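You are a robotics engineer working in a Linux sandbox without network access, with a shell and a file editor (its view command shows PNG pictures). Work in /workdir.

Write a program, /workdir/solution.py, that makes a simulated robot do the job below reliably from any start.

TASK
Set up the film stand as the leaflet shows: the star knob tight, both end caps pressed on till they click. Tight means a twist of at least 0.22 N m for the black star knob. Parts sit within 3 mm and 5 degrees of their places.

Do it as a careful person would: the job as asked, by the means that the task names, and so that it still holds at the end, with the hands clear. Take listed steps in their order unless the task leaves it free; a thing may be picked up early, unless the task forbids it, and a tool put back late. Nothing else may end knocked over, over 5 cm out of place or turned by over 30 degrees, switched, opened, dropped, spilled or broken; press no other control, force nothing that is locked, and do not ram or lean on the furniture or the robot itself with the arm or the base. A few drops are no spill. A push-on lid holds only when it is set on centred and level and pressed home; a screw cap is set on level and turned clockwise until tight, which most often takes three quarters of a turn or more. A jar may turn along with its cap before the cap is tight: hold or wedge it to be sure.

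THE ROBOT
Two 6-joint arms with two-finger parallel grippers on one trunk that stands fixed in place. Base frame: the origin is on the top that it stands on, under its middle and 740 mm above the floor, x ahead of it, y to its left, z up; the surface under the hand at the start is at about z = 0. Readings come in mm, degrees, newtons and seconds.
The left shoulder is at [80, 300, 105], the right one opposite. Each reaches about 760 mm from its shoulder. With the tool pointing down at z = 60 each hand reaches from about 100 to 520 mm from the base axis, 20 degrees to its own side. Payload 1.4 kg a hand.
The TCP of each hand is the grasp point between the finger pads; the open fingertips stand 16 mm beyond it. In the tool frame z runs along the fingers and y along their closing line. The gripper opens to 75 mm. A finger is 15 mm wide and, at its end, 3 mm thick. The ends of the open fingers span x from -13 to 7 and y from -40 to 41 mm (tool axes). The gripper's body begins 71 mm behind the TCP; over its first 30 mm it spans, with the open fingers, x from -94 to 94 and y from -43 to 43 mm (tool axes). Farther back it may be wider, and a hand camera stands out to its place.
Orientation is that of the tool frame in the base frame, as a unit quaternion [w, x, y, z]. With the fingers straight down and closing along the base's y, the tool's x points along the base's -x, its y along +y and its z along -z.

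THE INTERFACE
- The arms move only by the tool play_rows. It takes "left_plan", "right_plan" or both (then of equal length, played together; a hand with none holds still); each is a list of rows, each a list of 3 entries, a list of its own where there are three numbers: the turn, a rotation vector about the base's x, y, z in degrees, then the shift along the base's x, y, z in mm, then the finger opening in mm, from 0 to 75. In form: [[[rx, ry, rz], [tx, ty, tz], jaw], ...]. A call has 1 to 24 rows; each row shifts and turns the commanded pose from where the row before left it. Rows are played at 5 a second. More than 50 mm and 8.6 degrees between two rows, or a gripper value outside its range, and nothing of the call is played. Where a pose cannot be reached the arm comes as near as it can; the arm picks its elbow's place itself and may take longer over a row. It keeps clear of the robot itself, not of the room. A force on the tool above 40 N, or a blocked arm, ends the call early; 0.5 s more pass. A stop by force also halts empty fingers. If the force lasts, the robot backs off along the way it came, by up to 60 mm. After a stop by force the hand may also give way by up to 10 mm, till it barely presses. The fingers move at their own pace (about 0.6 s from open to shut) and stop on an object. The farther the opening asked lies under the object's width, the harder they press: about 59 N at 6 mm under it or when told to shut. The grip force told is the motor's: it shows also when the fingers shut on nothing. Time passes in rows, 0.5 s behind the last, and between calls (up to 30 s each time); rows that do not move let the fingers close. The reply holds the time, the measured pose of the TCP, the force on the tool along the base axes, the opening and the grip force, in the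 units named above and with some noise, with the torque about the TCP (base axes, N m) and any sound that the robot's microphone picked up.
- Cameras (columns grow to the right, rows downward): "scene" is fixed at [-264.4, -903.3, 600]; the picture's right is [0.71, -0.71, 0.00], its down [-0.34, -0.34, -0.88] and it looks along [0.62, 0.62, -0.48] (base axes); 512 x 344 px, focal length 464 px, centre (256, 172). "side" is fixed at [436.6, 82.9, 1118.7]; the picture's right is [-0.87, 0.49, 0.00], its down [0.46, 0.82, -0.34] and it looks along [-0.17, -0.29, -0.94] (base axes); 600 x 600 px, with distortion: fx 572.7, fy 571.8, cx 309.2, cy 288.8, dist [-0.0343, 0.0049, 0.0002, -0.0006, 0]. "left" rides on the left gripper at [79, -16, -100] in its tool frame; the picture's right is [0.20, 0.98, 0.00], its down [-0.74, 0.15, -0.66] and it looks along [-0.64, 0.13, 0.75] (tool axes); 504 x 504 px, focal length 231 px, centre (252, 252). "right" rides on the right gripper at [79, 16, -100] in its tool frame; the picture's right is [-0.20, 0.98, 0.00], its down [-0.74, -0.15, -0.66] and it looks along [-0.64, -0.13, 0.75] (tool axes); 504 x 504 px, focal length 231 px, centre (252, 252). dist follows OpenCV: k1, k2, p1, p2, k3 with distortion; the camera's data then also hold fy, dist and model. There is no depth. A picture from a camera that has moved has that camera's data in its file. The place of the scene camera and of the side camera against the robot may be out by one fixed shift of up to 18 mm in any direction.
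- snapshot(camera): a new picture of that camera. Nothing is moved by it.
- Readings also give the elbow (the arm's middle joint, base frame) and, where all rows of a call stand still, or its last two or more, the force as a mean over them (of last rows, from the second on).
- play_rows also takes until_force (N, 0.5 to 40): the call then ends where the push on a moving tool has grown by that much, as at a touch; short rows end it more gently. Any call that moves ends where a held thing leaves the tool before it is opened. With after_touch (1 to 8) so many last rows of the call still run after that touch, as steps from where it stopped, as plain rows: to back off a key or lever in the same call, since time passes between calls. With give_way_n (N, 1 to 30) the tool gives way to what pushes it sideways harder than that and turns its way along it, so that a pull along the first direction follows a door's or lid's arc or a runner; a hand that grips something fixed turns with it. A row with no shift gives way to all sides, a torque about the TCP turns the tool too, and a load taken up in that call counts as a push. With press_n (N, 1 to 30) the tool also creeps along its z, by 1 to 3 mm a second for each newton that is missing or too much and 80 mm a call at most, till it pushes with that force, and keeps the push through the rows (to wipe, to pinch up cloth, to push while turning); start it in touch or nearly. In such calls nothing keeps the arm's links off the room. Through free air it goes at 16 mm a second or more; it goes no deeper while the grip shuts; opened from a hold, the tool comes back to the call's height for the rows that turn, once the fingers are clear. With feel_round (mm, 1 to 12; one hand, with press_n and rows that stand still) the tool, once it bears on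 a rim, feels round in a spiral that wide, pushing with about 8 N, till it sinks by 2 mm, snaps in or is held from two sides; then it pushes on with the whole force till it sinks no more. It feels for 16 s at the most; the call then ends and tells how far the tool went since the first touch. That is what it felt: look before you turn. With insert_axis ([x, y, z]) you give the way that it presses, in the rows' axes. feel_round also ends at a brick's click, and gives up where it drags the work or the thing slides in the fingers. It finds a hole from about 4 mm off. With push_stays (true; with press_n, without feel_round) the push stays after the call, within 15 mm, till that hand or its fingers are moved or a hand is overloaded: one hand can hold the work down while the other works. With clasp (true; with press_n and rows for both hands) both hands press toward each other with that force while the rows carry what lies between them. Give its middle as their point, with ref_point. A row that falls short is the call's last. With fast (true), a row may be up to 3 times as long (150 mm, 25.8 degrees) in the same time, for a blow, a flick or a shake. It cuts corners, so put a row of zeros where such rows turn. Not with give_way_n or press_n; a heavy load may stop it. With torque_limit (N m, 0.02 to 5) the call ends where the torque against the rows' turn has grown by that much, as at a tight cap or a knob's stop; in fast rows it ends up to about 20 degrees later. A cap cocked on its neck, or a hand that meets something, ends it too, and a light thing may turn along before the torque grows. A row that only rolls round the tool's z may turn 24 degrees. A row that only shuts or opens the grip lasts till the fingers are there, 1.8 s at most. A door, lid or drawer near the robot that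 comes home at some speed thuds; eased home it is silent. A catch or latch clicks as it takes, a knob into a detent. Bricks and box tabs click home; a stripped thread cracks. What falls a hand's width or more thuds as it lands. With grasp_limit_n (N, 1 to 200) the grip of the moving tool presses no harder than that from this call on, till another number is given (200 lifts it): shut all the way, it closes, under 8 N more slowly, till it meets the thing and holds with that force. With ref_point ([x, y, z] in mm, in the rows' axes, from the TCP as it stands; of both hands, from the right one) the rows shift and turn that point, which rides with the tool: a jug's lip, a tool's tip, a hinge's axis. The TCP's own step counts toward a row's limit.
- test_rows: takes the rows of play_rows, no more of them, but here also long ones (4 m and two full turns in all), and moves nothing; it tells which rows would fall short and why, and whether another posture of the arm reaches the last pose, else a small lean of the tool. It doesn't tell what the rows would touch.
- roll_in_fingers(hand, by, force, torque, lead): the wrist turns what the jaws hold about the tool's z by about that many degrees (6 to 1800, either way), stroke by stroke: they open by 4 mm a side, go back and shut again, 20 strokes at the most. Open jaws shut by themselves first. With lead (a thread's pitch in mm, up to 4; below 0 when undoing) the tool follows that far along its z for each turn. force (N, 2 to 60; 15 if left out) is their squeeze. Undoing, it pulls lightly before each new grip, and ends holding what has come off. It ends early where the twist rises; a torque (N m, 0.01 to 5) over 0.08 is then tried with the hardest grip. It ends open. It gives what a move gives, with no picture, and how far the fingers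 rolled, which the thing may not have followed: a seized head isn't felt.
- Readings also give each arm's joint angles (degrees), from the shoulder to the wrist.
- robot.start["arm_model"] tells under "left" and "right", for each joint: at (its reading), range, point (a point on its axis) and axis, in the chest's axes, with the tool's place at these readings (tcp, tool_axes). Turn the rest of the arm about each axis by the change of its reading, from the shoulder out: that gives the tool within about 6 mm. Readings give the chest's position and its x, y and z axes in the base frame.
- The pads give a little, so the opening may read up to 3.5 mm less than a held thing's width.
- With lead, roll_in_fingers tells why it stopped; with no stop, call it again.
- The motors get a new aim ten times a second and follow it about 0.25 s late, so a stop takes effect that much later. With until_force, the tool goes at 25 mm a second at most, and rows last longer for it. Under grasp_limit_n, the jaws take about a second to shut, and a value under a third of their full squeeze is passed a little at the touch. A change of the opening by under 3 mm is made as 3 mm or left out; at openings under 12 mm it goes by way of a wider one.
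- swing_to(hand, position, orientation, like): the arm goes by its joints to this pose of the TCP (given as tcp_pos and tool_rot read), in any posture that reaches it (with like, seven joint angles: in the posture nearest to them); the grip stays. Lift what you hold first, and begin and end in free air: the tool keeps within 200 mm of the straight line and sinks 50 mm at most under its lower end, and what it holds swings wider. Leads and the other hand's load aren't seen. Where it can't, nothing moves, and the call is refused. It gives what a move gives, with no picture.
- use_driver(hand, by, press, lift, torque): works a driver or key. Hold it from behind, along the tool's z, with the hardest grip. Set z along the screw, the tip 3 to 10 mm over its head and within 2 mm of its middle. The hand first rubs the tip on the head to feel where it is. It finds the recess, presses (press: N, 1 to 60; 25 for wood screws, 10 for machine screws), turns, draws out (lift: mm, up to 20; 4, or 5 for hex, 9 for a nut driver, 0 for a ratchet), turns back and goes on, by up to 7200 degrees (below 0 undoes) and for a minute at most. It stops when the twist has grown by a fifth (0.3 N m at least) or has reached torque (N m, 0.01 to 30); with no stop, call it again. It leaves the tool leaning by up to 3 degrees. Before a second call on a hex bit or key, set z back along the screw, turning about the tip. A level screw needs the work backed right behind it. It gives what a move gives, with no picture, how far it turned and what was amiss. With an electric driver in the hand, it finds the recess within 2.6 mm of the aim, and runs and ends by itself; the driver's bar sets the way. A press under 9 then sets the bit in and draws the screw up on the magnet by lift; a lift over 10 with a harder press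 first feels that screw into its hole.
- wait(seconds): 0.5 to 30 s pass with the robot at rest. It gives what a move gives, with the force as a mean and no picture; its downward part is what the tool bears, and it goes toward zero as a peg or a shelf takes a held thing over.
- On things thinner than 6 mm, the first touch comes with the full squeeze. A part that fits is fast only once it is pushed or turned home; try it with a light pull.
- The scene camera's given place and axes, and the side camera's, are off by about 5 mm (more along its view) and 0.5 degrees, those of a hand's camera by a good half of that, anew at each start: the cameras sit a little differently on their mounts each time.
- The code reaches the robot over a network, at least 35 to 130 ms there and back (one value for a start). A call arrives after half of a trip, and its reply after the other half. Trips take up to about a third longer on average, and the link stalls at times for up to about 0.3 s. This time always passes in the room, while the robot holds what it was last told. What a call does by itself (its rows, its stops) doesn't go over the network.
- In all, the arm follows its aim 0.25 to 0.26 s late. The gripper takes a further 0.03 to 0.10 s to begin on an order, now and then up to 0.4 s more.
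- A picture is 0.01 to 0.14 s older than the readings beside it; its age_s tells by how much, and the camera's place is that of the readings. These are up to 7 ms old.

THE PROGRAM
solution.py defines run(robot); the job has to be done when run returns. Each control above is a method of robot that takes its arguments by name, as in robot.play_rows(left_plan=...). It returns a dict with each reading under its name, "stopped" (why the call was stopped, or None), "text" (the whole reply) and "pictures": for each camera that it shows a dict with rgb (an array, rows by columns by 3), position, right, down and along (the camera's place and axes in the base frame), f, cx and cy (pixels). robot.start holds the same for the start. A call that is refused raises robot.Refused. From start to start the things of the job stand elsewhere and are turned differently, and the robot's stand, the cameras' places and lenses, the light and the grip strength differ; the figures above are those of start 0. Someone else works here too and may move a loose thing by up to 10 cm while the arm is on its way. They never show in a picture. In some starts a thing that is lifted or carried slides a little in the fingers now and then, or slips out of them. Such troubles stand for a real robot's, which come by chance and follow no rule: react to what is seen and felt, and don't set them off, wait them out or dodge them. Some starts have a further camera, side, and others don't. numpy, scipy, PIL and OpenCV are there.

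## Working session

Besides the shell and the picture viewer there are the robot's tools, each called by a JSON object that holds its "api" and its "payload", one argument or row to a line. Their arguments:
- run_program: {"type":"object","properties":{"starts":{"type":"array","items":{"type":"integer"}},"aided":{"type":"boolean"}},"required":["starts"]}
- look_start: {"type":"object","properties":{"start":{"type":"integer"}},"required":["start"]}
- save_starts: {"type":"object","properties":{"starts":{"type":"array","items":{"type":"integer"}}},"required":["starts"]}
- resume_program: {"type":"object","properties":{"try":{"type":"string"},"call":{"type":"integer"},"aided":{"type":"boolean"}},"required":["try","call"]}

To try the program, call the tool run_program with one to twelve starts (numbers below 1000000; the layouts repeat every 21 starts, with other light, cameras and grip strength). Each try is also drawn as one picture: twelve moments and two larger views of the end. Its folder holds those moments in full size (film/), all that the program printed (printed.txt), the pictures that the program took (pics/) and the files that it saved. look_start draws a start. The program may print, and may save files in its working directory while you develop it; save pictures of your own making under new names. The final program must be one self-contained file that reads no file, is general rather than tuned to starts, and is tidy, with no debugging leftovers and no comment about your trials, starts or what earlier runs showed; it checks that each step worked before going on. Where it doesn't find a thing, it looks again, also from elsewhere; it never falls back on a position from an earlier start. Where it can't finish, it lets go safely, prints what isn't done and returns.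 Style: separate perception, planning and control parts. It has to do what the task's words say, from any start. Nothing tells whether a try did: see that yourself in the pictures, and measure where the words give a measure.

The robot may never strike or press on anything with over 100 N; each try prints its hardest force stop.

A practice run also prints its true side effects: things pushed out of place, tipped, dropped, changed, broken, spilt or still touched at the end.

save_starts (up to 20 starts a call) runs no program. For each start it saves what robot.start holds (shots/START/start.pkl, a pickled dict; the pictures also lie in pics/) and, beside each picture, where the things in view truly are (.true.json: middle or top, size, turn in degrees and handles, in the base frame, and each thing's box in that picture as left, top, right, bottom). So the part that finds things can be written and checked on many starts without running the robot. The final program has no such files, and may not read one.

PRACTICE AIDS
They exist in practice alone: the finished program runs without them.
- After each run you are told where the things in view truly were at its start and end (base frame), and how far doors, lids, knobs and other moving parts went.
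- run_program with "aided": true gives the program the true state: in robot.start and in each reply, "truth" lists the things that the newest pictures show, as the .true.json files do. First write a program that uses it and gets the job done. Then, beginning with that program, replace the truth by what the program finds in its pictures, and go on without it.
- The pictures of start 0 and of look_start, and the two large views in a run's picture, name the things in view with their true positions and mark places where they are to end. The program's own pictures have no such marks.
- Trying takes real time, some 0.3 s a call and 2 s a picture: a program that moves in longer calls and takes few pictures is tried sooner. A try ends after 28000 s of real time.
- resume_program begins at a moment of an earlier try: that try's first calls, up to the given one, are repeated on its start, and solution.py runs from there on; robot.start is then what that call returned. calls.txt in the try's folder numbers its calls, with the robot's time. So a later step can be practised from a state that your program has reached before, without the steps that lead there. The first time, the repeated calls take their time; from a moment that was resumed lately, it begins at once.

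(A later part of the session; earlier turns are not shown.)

{"api": "run_program", "payload": {
  "starts": [300,301,302,303,304,305,306,307,308,309,310,311]
}}

```text
start 300: the program ran to its end; ended at 632 s after 366 calls; force stops 0; side effects: none; picture: runs/051_start300/film.png
truly, at the start (base frame, mm): cork brake disc middle [486.0, -20.0, 5.0], turned -46.0 degrees; red core plug middle [301.0, 41.0, 15.0], turned -20.0 degrees; black film roll middle [461.0, -267.0, 30.0], turned -61.0 degrees; yellow core plug middle [249.0, -268.0, 15.0], turned -162.0 degrees; steel pressure ring middle [325.0, 150.0, 5.0], turned 171.0 degrees; white guide roller middle [429.0, -571.0, 38.0], turned -52.0 degrees; white guide roller middle [233.0, -487.0, 38.0], turned 95.0 degrees; tie bar middle [283.0, -412.0, 5.0], turned 108.0 degrees; black star knob middle [310.0, -661.0, 12.0], turned 87.0 degrees; green end cap middle [182.0, -303.0, 8.0], turned 134.0 degrees; green end cap middle [148.0, -496.0, 8.0], turned 47.0 degrees; roller holder middle [420.0, -485.0, 20.0], turned -90.0 degrees; leaflet middle [633.0, -295.0, 133.0], turned -87.0 degrees
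truly, at the end (base frame, mm): cork brake disc middle [370.0, -200.0, 17.0], turned -66.0 degrees; red core plug middle [371.0, -199.0, 37.0], turned -47.0 degrees; black film roll middle [370.0, -200.0, 62.0], turned 20.0 degrees; yellow core plug middle [370.0, -201.0, 87.0], turned 137.0 degrees; steel pressure ring middle [370.0, -201.0, 107.0], turned 135.0 degrees; white guide roller middle [391.0, -330.0, 50.0], turned -19.0 degrees; white guide roller middle [350.0, -285.0, 50.0], turned 155.0 degrees; tie bar middle [369.0, -307.0, 92.0], turned 132.0 degrees; black star knob middle [370.0, -200.0, 124.0], turned 164.0 degrees; green end cap middle [390.0, -330.0, 106.0], turned 177.0 degrees; green end cap middle [350.0, -285.0, 106.0], turned 141.0 degrees; roller holder middle [420.0, -485.0, 20.0], turned -90.0 degrees; leaflet middle [633.0, -295.0, 133.0], turned -87.0 degrees

start 301: the program ran to its end; ended at 744 s after 419 calls; force stops 0; side effects: none; picture: runs/051_start301/film.png
truly, at the start (base frame, mm): cork brake disc middle [154.0, 244.0, 5.0], turned 149.0 degrees; red core plug middle [567.0, 380.0, 15.0], turned 168.0 degrees; black film roll middle [236.0, 386.0, 30.0], turned 152.0 degrees; yellow core plug middle [348.0, 461.0, 15.0], turned -113.0 degrees; steel pressure ring middle [515.0, 200.0, 5.0], turned -170.0 degrees; white guide roller middle [139.0, -53.0, 38.0], turned -176.0 degrees; white guide roller middle [134.0, 37.0, 38.0], turned 150.0 degrees; tie bar middle [159.0, 125.0, 5.0], turned 128.0 degrees; black star knob middle [206.0, -175.0, 12.0], turned 138.0 degrees; green end cap middle [305.0, 323.0, 8.0], turned 86.0 degrees; green end cap middle [263.0, 241.0, 8.0], turned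 103.0 degrees; leaflet middle [503.0, -37.0, 133.0], turned -130.0 degrees; roller holder middle [237.0, -4.0, 20.0], turned -135.0 degrees
truly, at the end (base frame, mm): cork brake disc middle [402.0, 233.0, 17.0], turned -138.0 degrees; red core plug middle [402.0, 233.0, 37.0], turned 166.0 degrees; black film roll middle [402.0, 234.0, 62.0], turned 105.0 degrees; yellow core plug middle [403.0, 234.0, 87.0], turned -146.0 degrees; steel pressure ring middle [403.0, 233.0, 107.0], turned 134.0 degrees; white guide roller middle [325.0, 127.0, 50.0], turned -133.0 degrees; white guide roller middle [329.0, 187.0, 50.0], turned -167.0 degrees; tie bar middle [327.0, 157.0, 92.0], turned 86.0 degrees; black star knob middle [403.0, 233.0, 124.0], turned 136.0 degrees; green end cap middle [329.0, 187.0, 106.0], turned 62.0 degrees; green end cap middle [325.0, 127.0, 106.0], turned 109.0 degrees; roller holder middle [237.0, -4.0, 20.0], turned -135.0 degrees; leaflet middle [503.0, -37.0, 133.0], turned -130.0 degrees
Setback: the red core plug is not where it was.
Setback: the green end cap slipped out of the fingers.

start 302: the program ran to its end; ended at 747 s after 419 calls; force stops 0; side effects: none; picture: runs/051_start302/film.png
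truly, at the start (base frame, mm): cork brake disc middle [497.0, 212.0, 5.0], turned -64.0 degrees; red core plug middle [551.0, 451.0, 15.0], turned -34.0 degrees; black film roll middle [269.0, 306.0, 30.0], turned 176.0 degrees; yellow core plug middle [469.0, 383.0, 15.0], turned -2.0 degrees; steel pressure ring middle [711.0, 321.0, 5.0], turned -166.0 degrees; white guide roller middle [264.0, -35.0, 38.0], turned -113.0 degrees; white guide roller middle [157.0, 218.0, 38.0], turned -58.0 degrees; tie bar middle [68.0, 141.0, 5.0], turned 152.0 degrees; black star knob middle [-2.0, -165.0, 12.0], turned 23.0 degrees; green end cap middle [222.0, 202.0, 8.0], turned -63.0 degrees; green end cap middle [120.0, 25.0, 8.0], turned -82.0 degrees; roller holder middle [166.0, -74.0, 20.0], turned -135.0 degrees; leaflet middle [488.0, -42.0, 133.0], turned -142.0 degrees
truly, at the end (base frame, mm): cork brake disc middle [332.0, 162.0, 17.0], turned -86.0 degrees; red core plug middle [332.0, 162.0, 37.0], turned -83.0 degrees; black film roll middle [331.0, 162.0, 62.0], turned 125.0 degrees; yellow core plug middle [332.0, 162.0, 87.0], turned -59.0 degrees; steel pressure ring middle [332.0, 162.0, 107.0], turned 128.0 degrees; white guide roller middle [258.0, 117.0, 50.0], turned -87.0 degrees; white guide roller middle [254.0, 56.0, 50.0], turned -96.0 degrees; tie bar middle [256.0, 86.0, 92.0], turned 87.0 degrees; black star knob middle [332.0, 163.0, 124.0], turned -1.0 degrees; green end cap middle [255.0, 57.0, 106.0], turned -140.0 degrees; green end cap middle [258.0, 117.0, 106.0], turned -53.0 degrees; roller holder middle [166.0, -74.0, 20.0], turned -135.0 degrees; leaflet middle [488.0, -42.0, 133.0], turned -142.0 degrees
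Setback: the yellow core plug is not where it was.
Setback: the steel pressure ring can't be taken as planned.

start 303: the program ran to its end; ended at 1178 s after 535 calls; force stops 0; side effects: none; picture: runs/051_start303/film.png
truly, at the start (base frame, mm): cork brake disc middle [307.0, 352.0, 5.0], turned -75.0 degrees; red core plug middle [533.0, 378.0, 15.0], turned 163.0 degrees; black film roll middle [189.0, 223.0, 30.0], turned -35.0 degrees; yellow core plug middle [653.0, 429.0, 15.0], turned 151.0 degrees; steel pressure ring middle [388.0, 308.0, 5.0], turned 59.0 degrees; white guide roller middle [221.0, 81.0, 38.0], turned -36.0 degrees; white guide roller middle [61.0, 171.0, 48.0], turned 85.0 degrees; tie bar middle [30.0, 143.0, 5.0], turned -135.0 degrees; black star knob middle [84.0, -78.0, 12.0], turned 113.0 degrees; green end cap middle [178.0, 34.0, 8.0], turned -158.0 degrees; green end cap middle [238.0, -130.0, 8.0], turned 179.0 degrees; roller holder middle [202.0, -39.0, 20.0], turned -135.0 degrees; leaflet middle [527.0, -28.0, 133.0], turned -134.0 degrees
truly, at the end (base frame, mm): cork brake disc middle [368.0, 198.0, 17.0], turned -105.0 degrees; red core plug middle [367.0, 198.0, 37.0], turned 135.0 degrees; black film roll middle [367.0, 198.0, 62.0], turned -68.0 degrees; yellow core plug middle [367.0, 199.0, 87.0], turned 179.0 degrees; steel pressure ring middle [367.0, 198.0, 107.0], turned 8.0 degrees; white guide roller middle [293.0, 152.0, 50.0], turned -1.0 degrees; white guide roller middle [290.0, 91.0, 50.0], turned 108.0 degrees; tie bar middle [291.0, 123.0, 92.0], turned -94.0 degrees; black star knob middle [368.0, 198.0, 124.0], turned -104.0 degrees; green end cap middle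 [290.0, 92.0, 106.0], turned 56.0 degrees; green end cap middle [293.0, 152.0, 106.0], turned 106.0 degrees; roller holder middle [202.0, -39.0, 20.0], turned -135.0 degrees; leaflet middle [527.0, -28.0, 133.0], turned -134.0 degrees
Setback: the green end cap slipped out of the fingers.
Setback: the green end cap is not where it was.
Setback: the green end cap is not where it was.
Setback: the green end cap can't be taken as planned.
Setback: the green end cap is not where it was.

start 304: the program ran to its end; ended at 850 s after 455 calls; force stops 0; side effects: none; picture: runs/051_start304/film.png
truly, at the start (base frame, mm): cork brake disc middle [234.0, -355.0, 5.0], turned -84.0 degrees; red core plug middle [106.0, 68.0, 15.0], turned -79.0 degrees; black film roll middle [279.0, -7.0, 30.0], turned 137.0 degrees; yellow core plug middle [82.0, -82.0, 15.0], turned 162.0 degrees; steel pressure ring middle [371.0, 68.0, 5.0], turned 123.0 degrees; white guide roller middle [257.0, -227.0, 11.0], turned -45.0 degrees; white guide roller middle [639.0, -408.0, 38.0], turned 73.0 degrees; tie bar middle [460.0, -433.0, 5.0], turned -159.0 degrees; black star knob middle [531.0, -468.0, 12.0], turned -38.0 degrees; green end cap middle [386.0, -406.0, 8.0], turned -13.0 degrees; green end cap middle [527.0, -376.0, 8.0], turned 124.0 degrees; roller holder middle [569.0, -329.0, 20.0], turned -45.0 degrees; leaflet middle [616.0, -106.0, 133.0], turned -41.0 degrees
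truly, at the end (base frame, mm): cork brake disc middle [332.0, -162.0, 17.0], turned 11.0 degrees; red core plug middle [331.0, -163.0, 37.0], turned -135.0 degrees; black film roll middle [331.0, -163.0, 62.0], turned 111.0 degrees; yellow core plug middle [332.0, -163.0, 87.0], turned 180.0 degrees; steel pressure ring middle [332.0, -162.0, 107.0], turned 101.0 degrees; white guide roller middle [439.0, -240.0, 50.0], turned -115.0 degrees; white guide roller middle [378.0, -237.0, 50.0], turned 74.0 degrees; tie bar middle [408.0, -238.0, 92.0], turned 177.0 degrees; black star knob middle [332.0, -163.0, 124.0], turned 43.0 degrees; green end cap middle [378.0, -237.0, 106.0], turned 18.0 degrees; green end cap middle [438.0, -240.0, 106.0], turned 85.0 degrees; roller holder middle [569.0, -329.0, 20.0], turned -45.0 degrees
Setback: the cork brake disc is not where it was.
Setback: the white guide roller does not sit well in the fingers.

start 305: the program ran to its end; ended at 666 s after 378 calls; force stops 0; side effects: none; picture: runs/051_start305/film.png
truly, at the start (base frame, mm): cork brake disc middle [318.0, 544.0, 5.0], turned 53.0 degrees; red core plug middle [196.0, 286.0, 15.0], turned -39.0 degrees; black film roll middle [488.0, 206.0, 30.0], turned 71.0 degrees; yellow core plug middle [505.0, 428.0, 15.0], turned -92.0 degrees; steel pressure ring middle [478.0, 355.0, 5.0], turned -102.0 degrees; white guide roller middle [368.0, 84.0, 38.0], turned -19.0 degrees; white guide roller middle [204.0, 89.0, 38.0], turned -64.0 degrees; tie bar middle [189.0, 110.0, 5.0], turned 21.0 degrees; black star knob middle [454.0, -112.0, 12.0], turned -44.0 degrees; green end cap middle [297.0, 292.0, 8.0], turned -57.0 degrees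; green end cap middle [337.0, -107.0, 8.0], turned 31.0 degrees; leaflet middle [658.0, 209.0, 133.0], turned -91.0 degrees; roller holder middle [420.0, 15.0, 20.0], turned -90.0 degrees
truly, at the end (base frame, mm): cork brake disc middle [369.0, 300.0, 17.0], turned 12.0 degrees; red core plug middle [370.0, 300.0, 37.0], turned -82.0 degrees; black film roll middle [370.0, 300.0, 62.0], turned 79.0 degrees; yellow core plug middle [370.0, 300.0, 87.0], turned -111.0 degrees; steel pressure ring middle [370.0, 300.0, 107.0], turned -80.0 degrees; white guide roller middle [350.0, 216.0, 50.0], turned -32.0 degrees; white guide roller middle [391.0, 170.0, 50.0], turned -28.0 degrees; tie bar middle [370.0, 193.0, 92.0], turned -49.0 degrees; black star knob middle [370.0, 300.0, 124.0], turned 4.0 degrees; green end cap middle [390.0, 170.0, 106.0], turned -74.0 degrees; green end cap middle [350.0, 215.0, 106.0], turned 67.0 degrees; roller holder middle [420.0, 15.0, 20.0], turned -90.0 degrees

start 306: the program ran to its end; ended at 647 s after 387 calls; force stops 0; side effects: none; picture: runs/051_start306/film.png
truly, at the start (base frame, mm): cork brake disc middle [496.0, 259.0, 5.0], turned 18.0 degrees; red core plug middle [304.0, 263.0, 15.0], turned 29.0 degrees; black film roll middle [516.0, 453.0, 30.0], turned 21.0 degrees; yellow core plug middle [520.0, 126.0, 15.0], turned 78.0 degrees; steel pressure ring middle [365.0, 400.0, 5.0], turned -62.0 degrees; white guide roller middle [237.0, -84.0, 50.0], turned 148.0 degrees; white guide roller middle [387.0, 39.0, 38.0], turned 32.0 degrees; tie bar middle [181.0, 239.0, 5.0], turned -159.0 degrees; black star knob middle [347.0, -225.0, 12.0], turned -49.0 degrees; green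 end cap middle [217.0, 51.0, 8.0], turned 42.0 degrees; green end cap middle [137.0, 33.0, 8.0], turned -146.0 degrees; roller holder middle [216.0, -72.0, 20.0], turned -136.0 degrees; leaflet middle [585.0, -51.0, 133.0], turned -134.0 degrees
truly, at the end (base frame, mm): cork brake disc middle [403.0, 163.0, 17.0], turned 5.0 degrees; red core plug middle [402.0, 163.0, 37.0], turned 20.0 degrees; black film roll middle [402.0, 163.0, 62.0], turned -16.0 degrees; yellow core plug middle [402.0, 163.0, 87.0], turned 51.0 degrees; steel pressure ring middle [403.0, 163.0, 107.0], turned -98.0 degrees; white guide roller middle [325.0, 56.0, 50.0], turned 155.0 degrees; white guide roller middle [329.0, 117.0, 50.0], turned 38.0 degrees; tie bar middle [328.0, 87.0, 92.0], turned 87.0 degrees; black star knob middle [403.0, 163.0, 124.0], turned -87.0 degrees; green end cap middle [325.0, 57.0, 106.0], turned 68.0 degrees; green end cap middle [329.0, 117.0, 106.0], turned -120.0 degrees; roller holder middle [216.0, -72.0, 20.0], turned -136.0 degrees

start 307: the program ran to its end; ended at 772 s after 428 calls; force stops 0; side effects: none; picture: runs/051_start307/film.png
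truly, at the start (base frame, mm): cork brake disc middle [227.0, 266.0, 5.0], turned 145.0 degrees; red core plug middle [330.0, 409.0, 15.0], turned -174.0 degrees; black film roll middle [352.0, 547.0, 30.0], turned 76.0 degrees; yellow core plug middle [234.0, 474.0, 15.0], turned 76.0 degrees; steel pressure ring middle [454.0, 564.0, 5.0], turned -147.0 degrees; white guide roller middle [350.0, -160.0, 38.0], turned 111.0 degrees; white guide roller middle [363.0, 10.0, 11.0], turned 109.0 degrees; tie bar middle [480.0, -89.0, 5.0], turned -9.0 degrees; black star knob middle [221.0, 141.0, 12.0], turned -62.0 degrees; green end cap middle [281.0, 141.0, 8.0], turned 96.0 degrees; green end cap middle [326.0, -43.0, 8.0], turned -72.0 degrees; roller holder middle [427.0, 33.0, 20.0], turned -72.0 degrees
truly, at the end (base frame, mm): cork brake disc middle [371.0, 300.0, 17.0], turned 145.0 degrees; red core plug middle [370.0, 299.0, 37.0], turned 132.0 degrees; black film roll middle [370.0, 300.0, 62.0], turned 37.0 degrees; yellow core plug middle [370.0, 300.0, 87.0], turned 26.0 degrees; steel pressure ring middle [370.0, 299.0, 107.0], turned 174.0 degrees; white guide roller middle [350.0, 215.0, 50.0], turned 147.0 degrees; white guide roller middle [390.0, 170.0, 50.0], turned -122.0 degrees; tie bar middle [370.0, 192.0, 92.0], turned 132.0 degrees; black star knob middle [370.0, 300.0, 124.0], turned 30.0 degrees; green end cap middle [390.0, 170.0, 106.0], turned 98.0 degrees; green end cap middle [350.0, 215.0, 106.0], turned -37.0 degrees; leaflet middle [605.0, 282.0, 133.0], turned -94.0 degrees; roller holder middle [427.0, 33.0, 20.0], turned -72.0 degrees
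Setback: the cork brake disc slipped out of the fingers.

start 308: the program ran to its end; ended at 722 s after 423 calls; force stops 0; side effects: none; picture: runs/051_start308/film.png
truly, at the start (base frame, mm): cork brake disc middle [442.0, 46.0, 5.0], turned 152.0 degrees; red core plug middle [429.0, 146.0, 15.0], turned 39.0 degrees; black film roll middle [231.0, 114.0, 30.0], turned 87.0 degrees; yellow core plug middle [146.0, -104.0, 15.0], turned -95.0 degrees; steel pressure ring middle [284.0, -95.0, 5.0], turned -143.0 degrees; white guide roller middle [458.0, -163.0, 38.0], turned 3.0 degrees; white guide roller middle [376.0, -312.0, 50.0], turned 154.0 degrees; tie bar middle [522.0, -667.0, 5.0], turned 80.0 degrees; black star knob middle [393.0, -595.0, 12.0], turned 19.0 degrees; green end cap middle [390.0, -101.0, 8.0], turned 38.0 degrees; green end cap middle [244.0, -446.0, 8.0], turned -37.0 degrees; roller holder middle [420.0, -485.0, 20.0], turned -90.0 degrees
truly, at the end (base frame, mm): cork brake disc middle [369.0, -200.0, 17.0], turned 121.0 degrees; red core plug middle [370.0, -200.0, 37.0], turned 0.0 degrees; black film roll middle [369.0, -200.0, 62.0], turned 31.0 degrees; yellow core plug middle [369.0, -200.0, 87.0], turned -134.0 degrees; steel pressure ring middle [371.0, -200.0, 107.0], turned -175.0 degrees; white guide roller middle [351.0, -285.0, 50.0], turned -32.0 degrees; white guide roller middle [390.0, -330.0, 50.0], turned -145.0 degrees; tie bar middle [370.0, -307.0, 92.0], turned 131.0 degrees; black star knob middle [370.0, -200.0, 124.0], turned 103.0 degrees; green end cap middle [350.0, -285.0, 106.0], turned 5.0 degrees; green end cap middle [390.0, -330.0, 106.0], turned -1.0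 degrees; roller holder middle [420.0, -485.0, 20.0], turned -90.0 degrees; leaflet middle [622.0, -282.0, 133.0], turned -92.0 degrees

start 309: the program ran to its end; ended at 776 s after 459 calls; force stops 0; side effects: none; picture: runs/051_start309/film.png
truly, at the start (base frame, mm): cork brake disc middle [322.0, 265.0, 5.0], turned 102.0 degrees; red core plug middle [535.0, 234.0, 15.0], turned 157.0 degrees; black film roll middle [587.0, 314.0, 30.0], turned -175.0 degrees; yellow core plug middle [241.0, 365.0, 15.0], turned -54.0 degrees; steel pressure ring middle [646.0, 420.0, 5.0], turned 8.0 degrees; white guide roller middle [132.0, -103.0, 38.0], turned 8.0 degrees; white guide roller middle [91.0, -50.0, 38.0], turned 30.0 degrees; tie bar middle [360.0, -19.0, 5.0], turned 30.0 degrees; black star knob middle [314.0, -189.0, 12.0], turned 99.0 degrees; green end cap middle [431.0, 36.0, 8.0], turned -139.0 degrees; green end cap middle [176.0, -178.0, 8.0], turned 137.0 degrees; roller holder middle [237.0, -74.0, 20.0], turned -135.0 degrees; leaflet middle [553.0, -40.0, 133.0], turned -132.0 degrees
truly, at the end (base frame, mm): cork brake disc middle [403.0, 163.0, 17.0], turned 90.0 degrees; red core plug middle [402.0, 163.0, 37.0], turned 102.0 degrees; black film roll middle [403.0, 163.0, 62.0], turned 166.0 degrees; yellow core plug middle [403.0, 163.0, 87.0], turned -92.0 degrees; steel pressure ring middle [402.0, 163.0, 107.0], turned -21.0 degrees; white guide roller middle [329.0, 117.0, 50.0], turned 53.0 degrees; white guide roller middle [325.0, 57.0, 50.0], turned 67.0 degrees; tie bar middle [327.0, 87.0, 92.0], turned -94.0 degrees; black star knob middle [403.0, 163.0, 124.0], turned 134.0 degrees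; green end cap middle [329.0, 117.0, 106.0], turned 148.0 degrees; green end cap middle [325.0, 57.0, 106.0], turned 179.0 degrees; roller holder middle [237.0, -74.0, 20.0], turned -135.0 degrees
Setback: the yellow core plug is not where it was.

start 310: the program ran to its end; ended at 726 s after 412 calls; force stops 0; side effects: none; picture: runs/051_start310/film.png
truly, at the start (base frame, mm): cork brake disc middle [482.0, 83.0, 5.0], turned 116.0 degrees; red core plug middle [651.0, 247.0, 15.0], turned -156.0 degrees; black film roll middle [436.0, 418.0, 30.0], turned -16.0 degrees; yellow core plug middle [284.0, 227.0, 15.0], turned -117.0 degrees; steel pressure ring middle [533.0, 390.0, 5.0], turned -151.0 degrees; white guide roller middle [113.0, -113.0, 38.0], turned -106.0 degrees; white guide roller middle [277.0, 95.0, 50.0], turned -74.0 degrees; tie bar middle [166.0, 188.0, 5.0], turned -180.0 degrees; black star knob middle [290.0, -229.0, 12.0], turned 156.0 degrees; green end cap middle [106.0, 105.0, 8.0], turned -134.0 degrees; green end cap middle [339.0, -41.0, 8.0], turned -180.0 degrees; roller holder middle [237.0, -74.0, 20.0], turned -135.0 degrees; leaflet middle [563.0, -69.0, 133.0], turned -136.0 degrees
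truly, at the end (base frame, mm): cork brake disc middle [403.0, 163.0, 17.0], turned 94.0 degrees; red core plug middle [402.0, 163.0, 37.0], turned -170.0 degrees; black film roll middle [402.0, 162.0, 62.0], turned -52.0 degrees; yellow core plug middle [402.0, 162.0, 87.0], turned -118.0 degrees; steel pressure ring middle [403.0, 163.0, 107.0], turned 179.0 degrees; white guide roller middle [326.0, 56.0, 50.0], turned -67.0 degrees; white guide roller middle [329.0, 117.0, 50.0], turned 11.0 degrees; tie bar middle [328.0, 87.0, 92.0], turned 87.0 degrees; black star knob middle [403.0, 163.0, 124.0], turned -166.0 degrees; green end cap middle [325.0, 57.0, 106.0], turned -121.0 degrees; green end cap middle [329.0, 117.0, 106.0], turned -178.0 degrees; roller holder middle [237.0, -74.0, 20.0], turned -135.0 degrees; leaflet middle [563.0, -69.0, 133.0], turned -136.0 degrees
Setback: the tie bar slipped out of the fingers.

start 311: the program ran to its end; ended at 742 s after 413 calls; force stops 0; side effects: none; picture: runs/051_start311/film.png
truly, at the start (base frame, mm): cork brake disc middle [236.0, -126.0, 5.0], turned 140.0 degrees; red core plug middle [163.0, -214.0, 15.0], turned -84.0 degrees; black film roll middle [164.0, 25.0, 30.0], turned 127.0 degrees; yellow core plug middle [394.0, -49.0, 15.0], turned -46.0 degrees; steel pressure ring middle [185.0, -77.0, 5.0], turned -168.0 degrees; white guide roller middle [352.0, -188.0, 50.0], turned -68.0 degrees; white guide roller middle [478.0, -190.0, 38.0], turned 83.0 degrees; tie bar middle [249.0, -260.0, 5.0], turned 4.0 degrees; black star knob middle [565.0, -538.0, 12.0], turned -82.0 degrees; green end cap middle [481.0, -352.0, 8.0], turned 17.0 degrees; green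 end cap middle [700.0, -390.0, 8.0], turned 78.0 degrees; roller holder middle [569.0, -329.0, 20.0], turned -45.0 degrees; leaflet middle [632.0, -58.0, 133.0], turned -51.0 degrees
truly, at the end (base frame, mm): cork brake disc middle [333.0, -163.0, 17.0], turned 46.0 degrees; red core plug middle [332.0, -162.0, 37.0], turned -52.0 degrees; black film roll middle [332.0, -163.0, 62.0], turned 81.0 degrees; yellow core plug middle [332.0, -163.0, 87.0], turned -34.0 degrees; steel pressure ring middle [331.0, -163.0, 107.0], turned 159.0 degrees; white guide roller middle [378.0, -237.0, 50.0], turned 163.0 degrees; white guide roller middle [438.0, -241.0, 50.0], turned 136.0 degrees; tie bar middle [408.0, -238.0, 92.0], turned -3.0 degrees; black star knob middle [332.0, -163.0, 124.0], turned -25.0 degrees; green end cap middle [378.0, -237.0, 106.0], turned 35.0 degrees; green end cap middle [438.0, -240.0, 106.0], turned 69.0 degrees; roller holder middle [569.0, -329.0, 20.0], turned -45.0 degrees
Setback: the yellow core plug is not where it was.
```

```bash
cd /workdir; grep -n SETBACK runs/051_start303/log.txt runs/051_start304/log.txt runs/046_start160/log.txt | cut -c1-120; awk '/SETBACK the green end cap slipped/{f=1} f' runs/051_start303/log.txt | grep -v "STATE\|obs film\|sunk\|'until_force'" | cut -c1-200 | head -90
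```

```text
runs/051_start303/log.txt:255:[362 663s] SETBACK the green end cap slipped out of the fingers
runs/051_start303/log.txt:307:[411 791s] SETBACK the green end cap is not where it was
runs/051_start303/log.txt:326:[432 866s] SETBACK the green end cap is not where it was
runs/051_start303/log.txt:339:[446 932s] SETBACK the green end cap can't be taken as planned
runs/051_start303/log.txt:351:[457 981s] SETBACK the green end cap is not where it was
runs/051_start304/log.txt:27:[81 195s] SETBACK the cork brake disc is not where it was
runs/051_start304/log.txt:217:[309 650s] SETBACK the white guide roller does not sit well in the fingers
runs/046_start160/log.txt:187:[274 534s] SETBACK the white guide roller does not sit well in the fingers
[362 663s] SETBACK the green end cap slipped out of the fingers
[362 663s] LOSE green end cap [267.45 124.69 159.2 ]
[366 669s] look left [-36.   0.  79.  76.  -0.  60.]
[366 669s] seat 0 green end cap None
[366 669s] seat 10.0 green end cap None
[368 674s] look left [-36.  -1.  81.  75.  -0. -59.]
[368 674s] seat 0 green end cap None
[368 674s] seat 10.0 green end cap s0.25 sh1.00 n32 [3.4 1.5 7.1]
[370 679s] look left [-18.   0.  80.  75.   0. 108.]
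[370 679s] seat 0 green end cap s0.33 sh1.00 n24 [ 1.2  0.8 -0.6]
[370 679s] seat 10.0 green end cap s0.17 sh0.96 n24 [3.2 2.6 6.5]
[370 679s] LOSE green end cap [293.59 154.92  98.11]
[373 686s] look right [  54.   19.   61.   70.    0. -108.]
[373 686s] parts 12 [] | green end cap [329.  56.   8.] a90 q0.81 
[375 691s] look right [ 46.  20.  97.  43.   4. -93.]
[378 700s] look right [59. 20. 89. 51. -0. 95.]
[378 700s] parts 12 [] | green end cap [327.  57.   8.] a90 q0.88  | again
[378 700s] PLAN green end cap [ 238.17 -128.95    0.  ] left tilt 0 cost 3.6 lift 21/21 back 0 skew 0 from 0deg/tool 0
[381 724s] obs green end cap s1.00 sh1.00 [ 238.8 -126.7   -0.9] [ 238.8 -126.8   -0.8]
[383 726s] obs green end cap s1.00 sh1.00 [ 239.9 -125.7   -1.4] [ 239.5 -126.1   -1.4]
[385 729s] grip 14.7
[387 731s] load green end cap s1.00 sh0.41 shift [-0.3  0.7  0.5  0.1 -0.4  0.1] at [ 141.29 -265.36   44.04]
[389 734s] load green end cap s1.00 sh0.39 shift [-0.2  0.8  0.2  0.1 -0.5  0.1] at [-30.73 -35.9  172.56]
[391 736s] load green end cap s1.00 sh0.38 shift [-0.1  0.7  0.1  0.1 -0.4  0.1] at [-23.11 -27.08 118.94]
[391 736s] load green end cap s1.00 sh0.39 shift [-0.2  0.2  0.3  0.  -0.2  0. ] at [-22.88 -26.87 118.64]
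[393 737s] load green end cap s1.00 sh0.39 shift [-0.2 -0.   0.3  0.  -0.1 -0. ] at [-20.8  -31.29 113.44]
[393 737s] load green end cap s1.00 sh0.39 shift [-0.   0.1  0.1  0.  -0.1  0. ] at [-20.74 -31.17 113.38]
[398 744s] ODD l 8 [0 0 0] {'press_n': 12} [295.6, 154.2, 113.5] F [3.0, -2.9, 15.8] M [-0.06, 0.07, 0.04] w 14.7 ['heard: snap']
[401 747s] seat 0 green end cap s1.00 sh0.59 n27 [-0.1 -0.9 -3. ]
[401 747s] seat 10.0 green end cap s1.00 sh0.61 n28 [-0.9 -0.6 -1.8]
[401 747s] PLAN None
[401 747s] PLAN None
[401 747s] PLAN drag green end cap [327.  57.   8.] ('left', array([ 27., -42.,   0.]), 8)
[403 780s] obs green end cap s0.98 sh1.00 [334.   54.3   6.6] [334.   54.4   6.7]
[404 781s] grip 0.0
[407 786s]    l 8 [0 0 0] {'press_n': 5} [330.3, 57.5, 33.1] F [1.5, -1.3, 7.0] M [0.01, 0.03, 0.0] w 0.0 []
[408 789s]    l 14 [ 26.7 -42.2   0.3] {'press_n': 5} [356.6, 18.0, 17.8] F [0.2, 0.8, 5.9] M [-0.05, 0.05, 0.02] w 0.0 []
[411 791s] obs green end cap None [362.6  12.6   6.7]
[411 791s] LOSE green end cap [362.59  12.6    6.68]
[411 791s] SETBACK the green end cap is not where it was
[416 802s] look right [54. -0. 80. 75. -0. 60.]
[416 802s] parts 12 [] | green end cap [322.  46.   8.] a0 q0.85 
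[418 808s] look right [ 45.  18.  99.  43.   5. -92.]
[421 816s] look right [58. 37. 58. 84.  2. 95.]
[421 816s] parts 12 [] | green end cap [321.  47.   8.] a90 q0.92  | again
[421 816s] PLAN None
[421 816s] PLAN None
[421 816s] PLAN drag green end cap [321.  47.   8.] ('left', array([ 36., -34.,   0.]), 8)
[424 854s] obs green end cap s0.98 sh1.00 [330.1  48.3   6.5] [330.1  48.3   6.6]
[425 856s] grip 0.0
[428 860s]    l 8 [0 0 0] {'press_n': 5} [325.7, 51.3, 33.5] F [-1.2, 1.0, 4.7] M [-0.04, 0.01, 0.02] w 0.0 []
[429 864s]    l 14 [ 36.4 -34.3   0.1] {'press_n': 5} [360.6, 17.5, 18.0] F [-0.3, -0.3, 3.9] M [-0.03, 0.01, -0.01] w 0.0 []
[432 866s] obs green end cap None [367.7  12.5   6.6]
[432 866s] LOSE green end cap [367.67  12.51   6.62]
[432 866s] SETBACK the green end cap is not where it was
[437 878s] look right [ 55.  -0.  80.  75.  -1. 107.]
[437 878s] parts 12 [] | green end cap [318.  40.   8.] a90 q0.90 
[440 887s] look right [ 45.  17. 101.  43.   5. -92.]
[443 895s] look right [58. 22. 92. 47.  1. 55.]
[443 895s] parts 12 [] | green end cap [318.  39.   8.] a90 q0.85  | again
[443 895s] PLAN None
[443 895s] PLAN green end cap [326.22  39.53   8.  ] left tilt 6 cost 17.6 lift 30/30 back 0 skew 0.0 from 90deg/tool 6 PARK [344.44  14.24   8.  ] at 90deg
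[446 932s] obs green end cap s1.00 sh1.00 [324.1  40.9   7.2] [324.1  40.9   7.2]
[446 932s] SETBACK the green end cap can't be taken as planned
[447 935s] PLAN None
[447 935s] PLAN None
[447 935s] PLAN drag green end cap [316.  40.   7.] ('left', array([ 43., -26.,   0.]), 8)
[449 969s] obs green end cap s0.81 sh1.00 [321.7  37.9   6.7] [321.7  37.9   6.7]
[450 970s] grip 0.0
[453 975s]    l 8 [0 0 0] {'press_n': 5} [313.1, 35.5, 32.9] F [1.7, -1.0, 8.4] M [0.02, 0.0, 0.05] w 0.0 []
[454 978s]    l 14 [ 42.7 -25.9  -0. ] {'press_n': 5} [345.5, 13.8, 17.9] F [-6.1, 2.7, 7.4] M [-0.02, -0.04, -0.04] w 0.0 []
[457 981s] obs green end cap None [363.5  10.2   6.7]
[457 981s] LOSE green end cap [363.54  10.18   6.69]
[457 981s] SETBACK the green end cap is not where it was
[462 993s] look right [54.  0. 80. 76. -0. 60.]
[462 993s] parts 12 [] | green end cap [318.  40.   8.] a90 q0.82 
[464 1000s] look right [ 45.  16. 102.  43.   4. -92.]
[467 1008s] look right [57. 22. 91. 47.  1. 55.]
[467 1008s] parts 12 [] | green end cap [319.  40.   8.] a90 q0.86  | again
[467 1008s] PLAN None
[467 1008s] PLAN green end cap [311.4   39.11   8.  ] left tilt 6 cost 22.9 lift 30/30 back 0 skew 0.0 from 90deg/tool 6 PARK [344.44  14.24   8.  ] at 90deg
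[470 1045s] obs green end cap s0.78 sh1.00 [309.   39.5   7.2] [309.   39.5   7.3]
[472 1047s] obs green end cap s0.78 sh1.00 [309.5  38.9   6.5] [309.4  39.2   6.6]
[474 1050s] grip 14.7
[476 1051s] load green end cap s0.87 sh0.57 shift [-1.6  0.9  1.1 -0.   8.9 -0.5] at [  73.76 -100.54   51.83]
[478 1057s] load green end cap s0.81 sh0.56 shift [-1.3  0.8  1.   0.   7.1 -0.2] at [111.55 -79.4   38.88]
[485 1072s] look right [ 41.  17. 101.  43.   4. -93.]
[488 1080s] look left [-38.  30.  79.  72.  -1.  93.]
[488 1080s] parts 12 [] | green end cap [353.  22.   8.] a90 q0.96  | again
[488 1080s] PLAN green end cap [357.17  29.31   8.  ] right tilt 32 cost 8.0 lift 30/30 back 0 skew 0.0 from 90deg/tool 46 PARK [ 228.44 -160.58    1.56] at 12deg
```

```bash
cd /workdir && for r in 051_start304 046_start160 051_start307; do echo $r; awk '/from 90deg/{f=1} f' runs/$r/log.txt | grep -v "STATE\|obs film\|sunk" | cut -c1-200 | head -34; done
```

```text
051_start304
[57 114s] PLAN white guide roller [ 232.7  -254.06   11.  ] right tilt 30 cost 5.4 lift 30/30 back 0 skew 0.0 from 90deg/tool 30 PARK [264.76 105.93  11.  ] at 90deg
[59 148s] obs white guide roller s0.75 sh1.00 [ 232.4 -254.6   11.1] [ 232.2 -254.7   11.1]
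[61 150s] obs white guide roller s0.79 sh0.99 [ 232.8 -254.    11.4] [ 232.6 -254.4   11.1]
[62 151s]    r 5 [  0.7   1.  -17.1] {'until_force': 12} [269.4, -208.3, 26.9] F [-0.3, 0.3, 0.9] M [0.01, 0.02, 0.04] w 38.9 []
[63 153s] grip 20.3
[65 154s] load white guide roller s0.75 sh0.85 shift [-0.5  0.2 -1.1  0.   0.8  0.1] at [-135.11   63.06   60.83]
[67 160s] load white guide roller s0.78 sh0.85 shift [-0.6  0.2 -1.   0.1  1.   0.2] at [ 91.21 316.31  42.15]
[69 163s] ODD r 5 [ -0.8  -0.5 -12.7] {'until_force': 8} [227.3, 154.8, 36.3] F [-0.2, 0.0, 0.3] M [-0.03, 0.01, 0.0] w 20.3 ["stopped in row 5 (right hand): the force on the tool changed by as much a
[73 170s] look right [ 63.  20.  94.  42.   2. -97.]
[76 179s] look right [76. 21. 92. 42. -2. 90.]
[76 179s] parts 12 [] | white guide roller [230. 121.  11.] a90 q0.82  | again
[76 179s] PLAN cork brake disc [ 236.13 -357.24    0.  ] right tilt 8 cost 8.3 lift 80/125 back 0 skew 0 from 0deg/tool 8
[79 193s] obs cork brake disc s0.90 sh1.00 [ 203.3 -368.4   -0.4] [ 203.4 -368.2   -0.3]
[81 195s] obs cork brake disc None [ 203.4 -368.2   -0.3]
[81 195s] LOSE cork brake disc [ 203.38 -368.25   -0.33]
[81 195s] SETBACK the cork brake disc is not where it was
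[82 198s]    r 4 [ 0.5  0.3 40. ] {'until_force': 15} [197.3, -378.4, 76.8] F [0.7, -0.2, -1.1] M [0.0, 0.0, 0.06] w 75.0 []
[84 200s] look right [-18. -25.  88.  86.  -0. -60.]
[84 200s] parts 12 [] | cork brake disc [ 191. -372.    5.] a0 q0.85 
[86 203s] look right [-35. -22. 134.  65.  -2. -16.]
[88 208s] look right [-14. -31. 132.  76.  -1.  84.]
[88 208s] parts 12 [] | cork brake disc [ 189. -372.    5.] a0 q0.90  | again
[88 208s] PLAN cork brake disc [ 189.   -371.53    0.  ] right tilt 8 cost 8.4 lift 80/125 back 0 skew 0 from 0deg/tool 8
[91 218s] obs cork brake disc s0.91 sh1.00 [ 189.8 -371.2    0.8] [ 189.8 -371.1    0.7]
[93 220s] obs cork brake disc s0.84 sh1.00 [ 189.8 -371.     0.4] [ 189.8 -371.     0.5]
[94 222s]    r 5 [ -0.5   0.6 -18.7] {'until_force': 12} [182.0, -380.9, 20.6] F [-1.0, -1.0, 1.3] M [0.0, 0.0, 0.03] w 75.0 []
[95 223s] grip 57.0
[97 225s] load cork brake disc s0.80 sh0.86 shift [-0.9 -0.   1.6  0.1  0.6  0. ] at [-251.61   11.4    47.18]
[99 228s] load cork brake disc s0.81 sh0.85 shift [-0.8 -0.   1.2 -0.1  0.5  0.1] at [-82.31   3.76 135.48]
[101 230s] load cork brake disc s0.89 sh0.85 shift [-0.9 -0.   1.3  0.2  0.7  0. ] at [  0.99  53.87 136.45]
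[101 230s] load cork brake disc s0.88 sh0.86 shift [-0.1 -0.   0.2  0.1 -0.   0. ] at [  1.57  53.4  136.12]
[103 232s] load cork brake disc s0.92 sh0.85 shift [ 0.1  0.  -0.2  0.1  0.1  0. ] at [ -2.28  55.3  131.18]
[103 232s] load cork brake disc s0.91 sh0.86 shift [ 0.1  0.  -0.1  0.   0.   0. ] at [ -2.24  55.45 131.09]
[106 235s]    r 7 [ -0.3  -0.  -10.4] {'until_force': 8} [331.8, -156.0, 139.8] F [0.9, 1.0, 0.6] M [-0.01, 0.02, -0.04] w 57.0 []
046_start160
[302 573s] PLAN white guide roller [326.44   0.14  11.  ] left tilt 53 cost 15.1 lift 30/30 back 0 skew 0 from 90deg/tool 37 PARK [230.  20.   0.] at 0deg
[304 580s] obs white guide roller s0.99 sh1.00 [397.8  26.9  12.2] [397.7  26.9  12.1]
[306 582s] obs white guide roller s0.96 sh1.00 [397.7  27.   11.9] [397.7  27.   11.9]
[307 584s]    l 5 [  0.5  -1.1 -15.9] {'until_force': 12} [331.9, 0.1, 22.7] F [-0.5, 1.5, 0.9] M [0.01, 0.04, -0.04] w 38.8 []
[308 585s] grip 20.4
[310 586s] load white guide roller s0.98 sh0.80 shift [ 2.2  0.7  0.3 -0.1  3.2  0.5] at [  26.78 -218.49   61.29]
[312 592s] load white guide roller s0.95 sh0.81 shift [ 1.7  0.9  0.3 -0.3  0.7  0.7] at [-141.42 -221.36   30.  ]
[314 596s]    l 5 [  2.9   0.  -11.8] {'until_force': 8} [231.8, 29.8, 70.9] F [-1.6, -0.5, 2.1] M [0.1, 0.05, 0.07] w 20.4 []
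[316 598s] PLAN white guide roller [231.17  20.65   0.  ] left tilt 16 cost 2.7 lift 107/107 back 0 skew 0 from 0deg/tool 16
[318 601s] obs white guide roller s0.81 sh1.00 [229.6  19.9  -0.3] [229.6  20.2  -0.3]
[320 603s] obs white guide roller s0.86 sh1.00 [229.1  18.9  -0.3] [229.3  19.6  -0.4]
[321 605s]    l 5 [  1.3  -1.9 -18.3] {'until_force': 12} [231.0, 24.8, 60.5] F [0.8, -0.1, 1.1] M [0.06, 0.0, -0.01] w 39.4 []
[322 606s] grip 20.7
[324 608s] load white guide roller s0.82 sh0.60 shift [-0.7  0.2  0.8  0.1 -0.2  0. ] at [-140.48 -228.99   47.01]
[326 611s] load white guide roller s0.79 sh0.59 shift [-0.6  0.3  1.6  0.4  1.7 -0.1] at [ -33.13 -142.56  118.75]
[328 613s] load white guide roller s0.75 sh0.59 shift [-0.5  0.3  0.8  0.2  0.3 -0. ] at [ 20.26 -74.51 118.58]
[328 613s] load white guide roller s0.72 sh0.59 shift [-0.1  0.   0.1  0.   0.1 -0. ] at [ 20.36 -74.56 118.47]
[330 614s] load white guide roller s0.77 sh0.59 shift [-0. -0.  0. -0.  0.  0.] at [ 17.53 -73.93 115.7 ]
[330 614s] load white guide roller s0.78 sh0.59 shift [ 0.  0. -0. -0. -0.  0.] at [ 17.56 -73.92 115.68]
[333 618s]    l 7 [ -0.2   0.3 -11.5] {'until_force': 8} [387.4, 175.2, 158.1] F [2.5, -1.7, 1.6] M [0.0, 0.03, 0.02] w 20.7 []
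[334 623s]    l 19 [ -0.7  -2.5 -88.2] {'until_force': 8} [388.0, 172.9, 71.7] F [-0.5, 0.2, 0.5] M [0.04, -0.01, 0.02] w 20.7 []
[337 626s] seat 0 white guide roller s0.96 sh0.80 n83 [ 0.2 -0.   0.6]
[337 626s] seat 96.0 white guide roller s0.25 sh1.00 n156 [ 0.7  4.9 95.4]
[337 626s] PLAN tie bar [480.   -84.18   0.  ] right tilt 16 cost 6.8 lift 30/30 back 0 skew 0 from 0deg/tool 16 PARK [210. -40.   0.] at 0deg
[340 634s] obs tie bar s0.72 sh1.00 [489.9 -90.2  -1.9] [490.  -90.   -1.7]
[342 636s] obs tie bar s0.60 sh1.00 [489.9 -89.5  -1.4] [489.4 -89.2  -1.7]
[343 638s]    r 5 [ -0.7  -1.7 -19.8] {'until_force': 12} [486.0, -94.4, 14.0] F [-5.4, -3.3, 5.2] M [0.13, -0.07, -0.06] w 40.8 []
[344 639s] grip 23.1
[346 640s] load tie bar s0.65 sh0.73 shift [-0.8 -0.7 -1.1  0.4  1.4  0.1] at [ 120.19 -336.09   41.1 ]
[348 645s] load tie bar s0.77 sh0.75 shift [ 3.8 -0.2 -2.4 -1.  -2.2 -0.2] at [-160.08 -292.24   31.24]
[350 648s]    r 4 [  0.6  -1.3 -11.3] {'until_force': 8} [211.7, -52.2, 16.8] F [-0.4, 0.7, 1.5] M [-0.03, 0.04, 0.0] w 23.1 []
[352 651s] PLAN tie bar [210.52 -43.23   0.  ] left tilt 8 cost 2.4 lift 32/32 back 0 skew 0 from 0deg/tool 8
[355 658s] obs tie bar s0.73 sh1.00 [207.5 -49.1   0.3] [207.5 -49.    0.3]
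[357 659s] obs tie bar s0.73 sh1.00 [206.9 -49.2   0.1] [207.2 -49.1   0.1]
051_start307
[301 591s] PLAN white guide roller [327.8    1.25  11.  ] left tilt 53 cost 16.3 lift 30/30 back 0 skew 0 from 90deg/tool 37 PARK [230.  20.   0.] at 0deg
[303 599s] obs white guide roller s0.91 sh1.00 [395.8  25.7  12. ] [395.8  25.8  11.9]
[305 601s] obs white guide roller s0.98 sh1.00 [396.4  26.6  12.6] [396.   26.2  12.4]
[306 603s]    l 5 [ -1.6  -0.7 -17.1] {'until_force': 12} [331.1, 0.1, 24.0] F [-0.1, 1.1, 1.2] M [-0.03, 0.05, 0.02] w 38.4 []
[307 604s] grip 20.6
[309 606s] load white guide roller s0.88 sh0.81 shift [ 3.2  2.4  0.1 -0.4  7.   1.7] at [  27.73 -221.23   60.87]
[311 612s] load white guide roller s0.92 sh0.81 shift [ 2.4  2.4  0.3 -0.7  1.5  1.6] at [-142.12 -221.87   30.91]
[313 615s]    l 4 [-0.1 -0.6 -9.1] {'until_force': 8} [230.7, 29.6, 71.4] F [0.3, 0.9, 2.6] M [0.08, 0.04, 0.0] w 20.6 []
[315 618s] PLAN white guide roller [231.44  19.7    0.  ] left tilt 16 cost 2.7 lift 107/107 back 0 skew 0 from 0deg/tool 16
[317 621s] obs white guide roller s0.83 sh1.00 [231.1  20.3   0.2] [231.1  20.4   0.1]
[319 623s] obs white guide roller s0.87 sh1.00 [232.1  20.   -0.5] [231.8  20.2  -0.5]
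[320 625s]    l 5 [  0.7  -1.9 -18.5] {'until_force': 12} [235.0, 24.1, 59.4] F [-0.6, 0.3, 1.3] M [0.02, 0.03, 0.01] w 38.6 []
[321 626s] grip 20.6
[323 628s] load white guide roller s0.78 sh0.59 shift [-0.8  1.   0.1 -0.7 -0.2  0.4] at [-137.1  -227.22   48.25]
[325 631s] load white guide roller s0.81 sh0.59 shift [-0.6  1.   0.4 -0.2  1.   0.2] at [ -37.47 -142.21  122.02]
[327 633s] load white guide roller s0.67 sh0.59 shift [-0.6  0.9  0.3 -0.   0.8  0.1] at [ 20.34 -74.11 118.51]
[327 633s] load white guide roller s0.64 sh0.59 shift [-0.2  0.1  0.3 -0.1  0.2  0. ] at [ 20.61 -74.14 118.28]
[329 635s] load white guide roller s0.71 sh0.57 shift [ 0.3 -0.  -0.8 -0.3 -0.1  0.1] at [ 17.18 -73.31 115.55]
[329 635s] load white guide roller s0.73 sh0.58 shift [ 0.   0.  -0.1 -0.1  0.   0.1] at [ 17.14 -73.28 115.6 ]
[332 639s]    l 7 [  0.4  -0.  -10. ] {'until_force': 8} [387.6, 174.3, 156.1] F [3.5, -1.2, 0.7] M [0.0, 0.01, 0.04] w 20.6 []
[333 644s]    l 19 [ -0.2  -1.3 -88.2] {'until_force': 8} [388.2, 172.4, 70.4] F [1.0, 0.8, 0.8] M [0.01, 0.07, 0.01] w 20.6 []
[336 647s] seat 0 white guide roller s0.97 sh0.84 n87 [-0.4 -0.3  0.6]
[336 647s] seat 96.0 white guide roller s0.27 sh1.00 n160 [  0.8   4.1 106. ]
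[336 647s] PLAN tie bar [477.27 -85.63   0.  ] right tilt 16 cost 6.9 lift 30/30 back 0 skew 0 from 0deg/tool 16 PARK [210. -40.   0.] at 0deg
[339 655s] obs tie bar s0.83 sh1.00 [481.8 -88.3   0.2] [481.7 -88.4   0.1]
[341 657s] obs tie bar s0.86 sh1.00 [482.3 -89.1   0. ] [482.  -88.6  -0. ]
[342 659s]    r 6 [ -0.7   0.1 -20. ] {'until_force': 12} [478.8, -92.6, 17.2] F [0.8, 0.7, 1.5] M [0.02, 0.05, 0.03] w 41.2 []
[343 660s] grip 22.8
[345 662s] load tie bar s0.87 sh0.73 shift [-1.  -0.2  1.5 -0.7 -0.6  0.1] at [ 114.66 -334.8    46.53]
[347 667s] load tie bar s0.86 sh0.72 shift [-0.5 -0.   0.7 -0.8  0.2 -0. ] at [-159.65 -288.54   30.5 ]
[349 670s]    r 4 [ -0.5   0.3 -11.2] {'until_force': 8} [209.9, -54.2, 18.7] F [0.2, 0.5, 0.5] M [-0.03, 0.05, -0.02] w 22.8 []
[351 672s] PLAN tie bar [209.73 -39.03   0.  ] left tilt 8 cost 2.4 lift 32/32 back 0 skew 0 from 0deg/tool 8
[354 680s] obs tie bar s0.74 sh1.00 [207.6 -43.8  -0.1] [207.6 -43.6  -0.1]
[356 682s] obs tie bar s0.76 sh1.00 [208.4 -43.7  -0.2] [208.  -43.5  -0.2]
```

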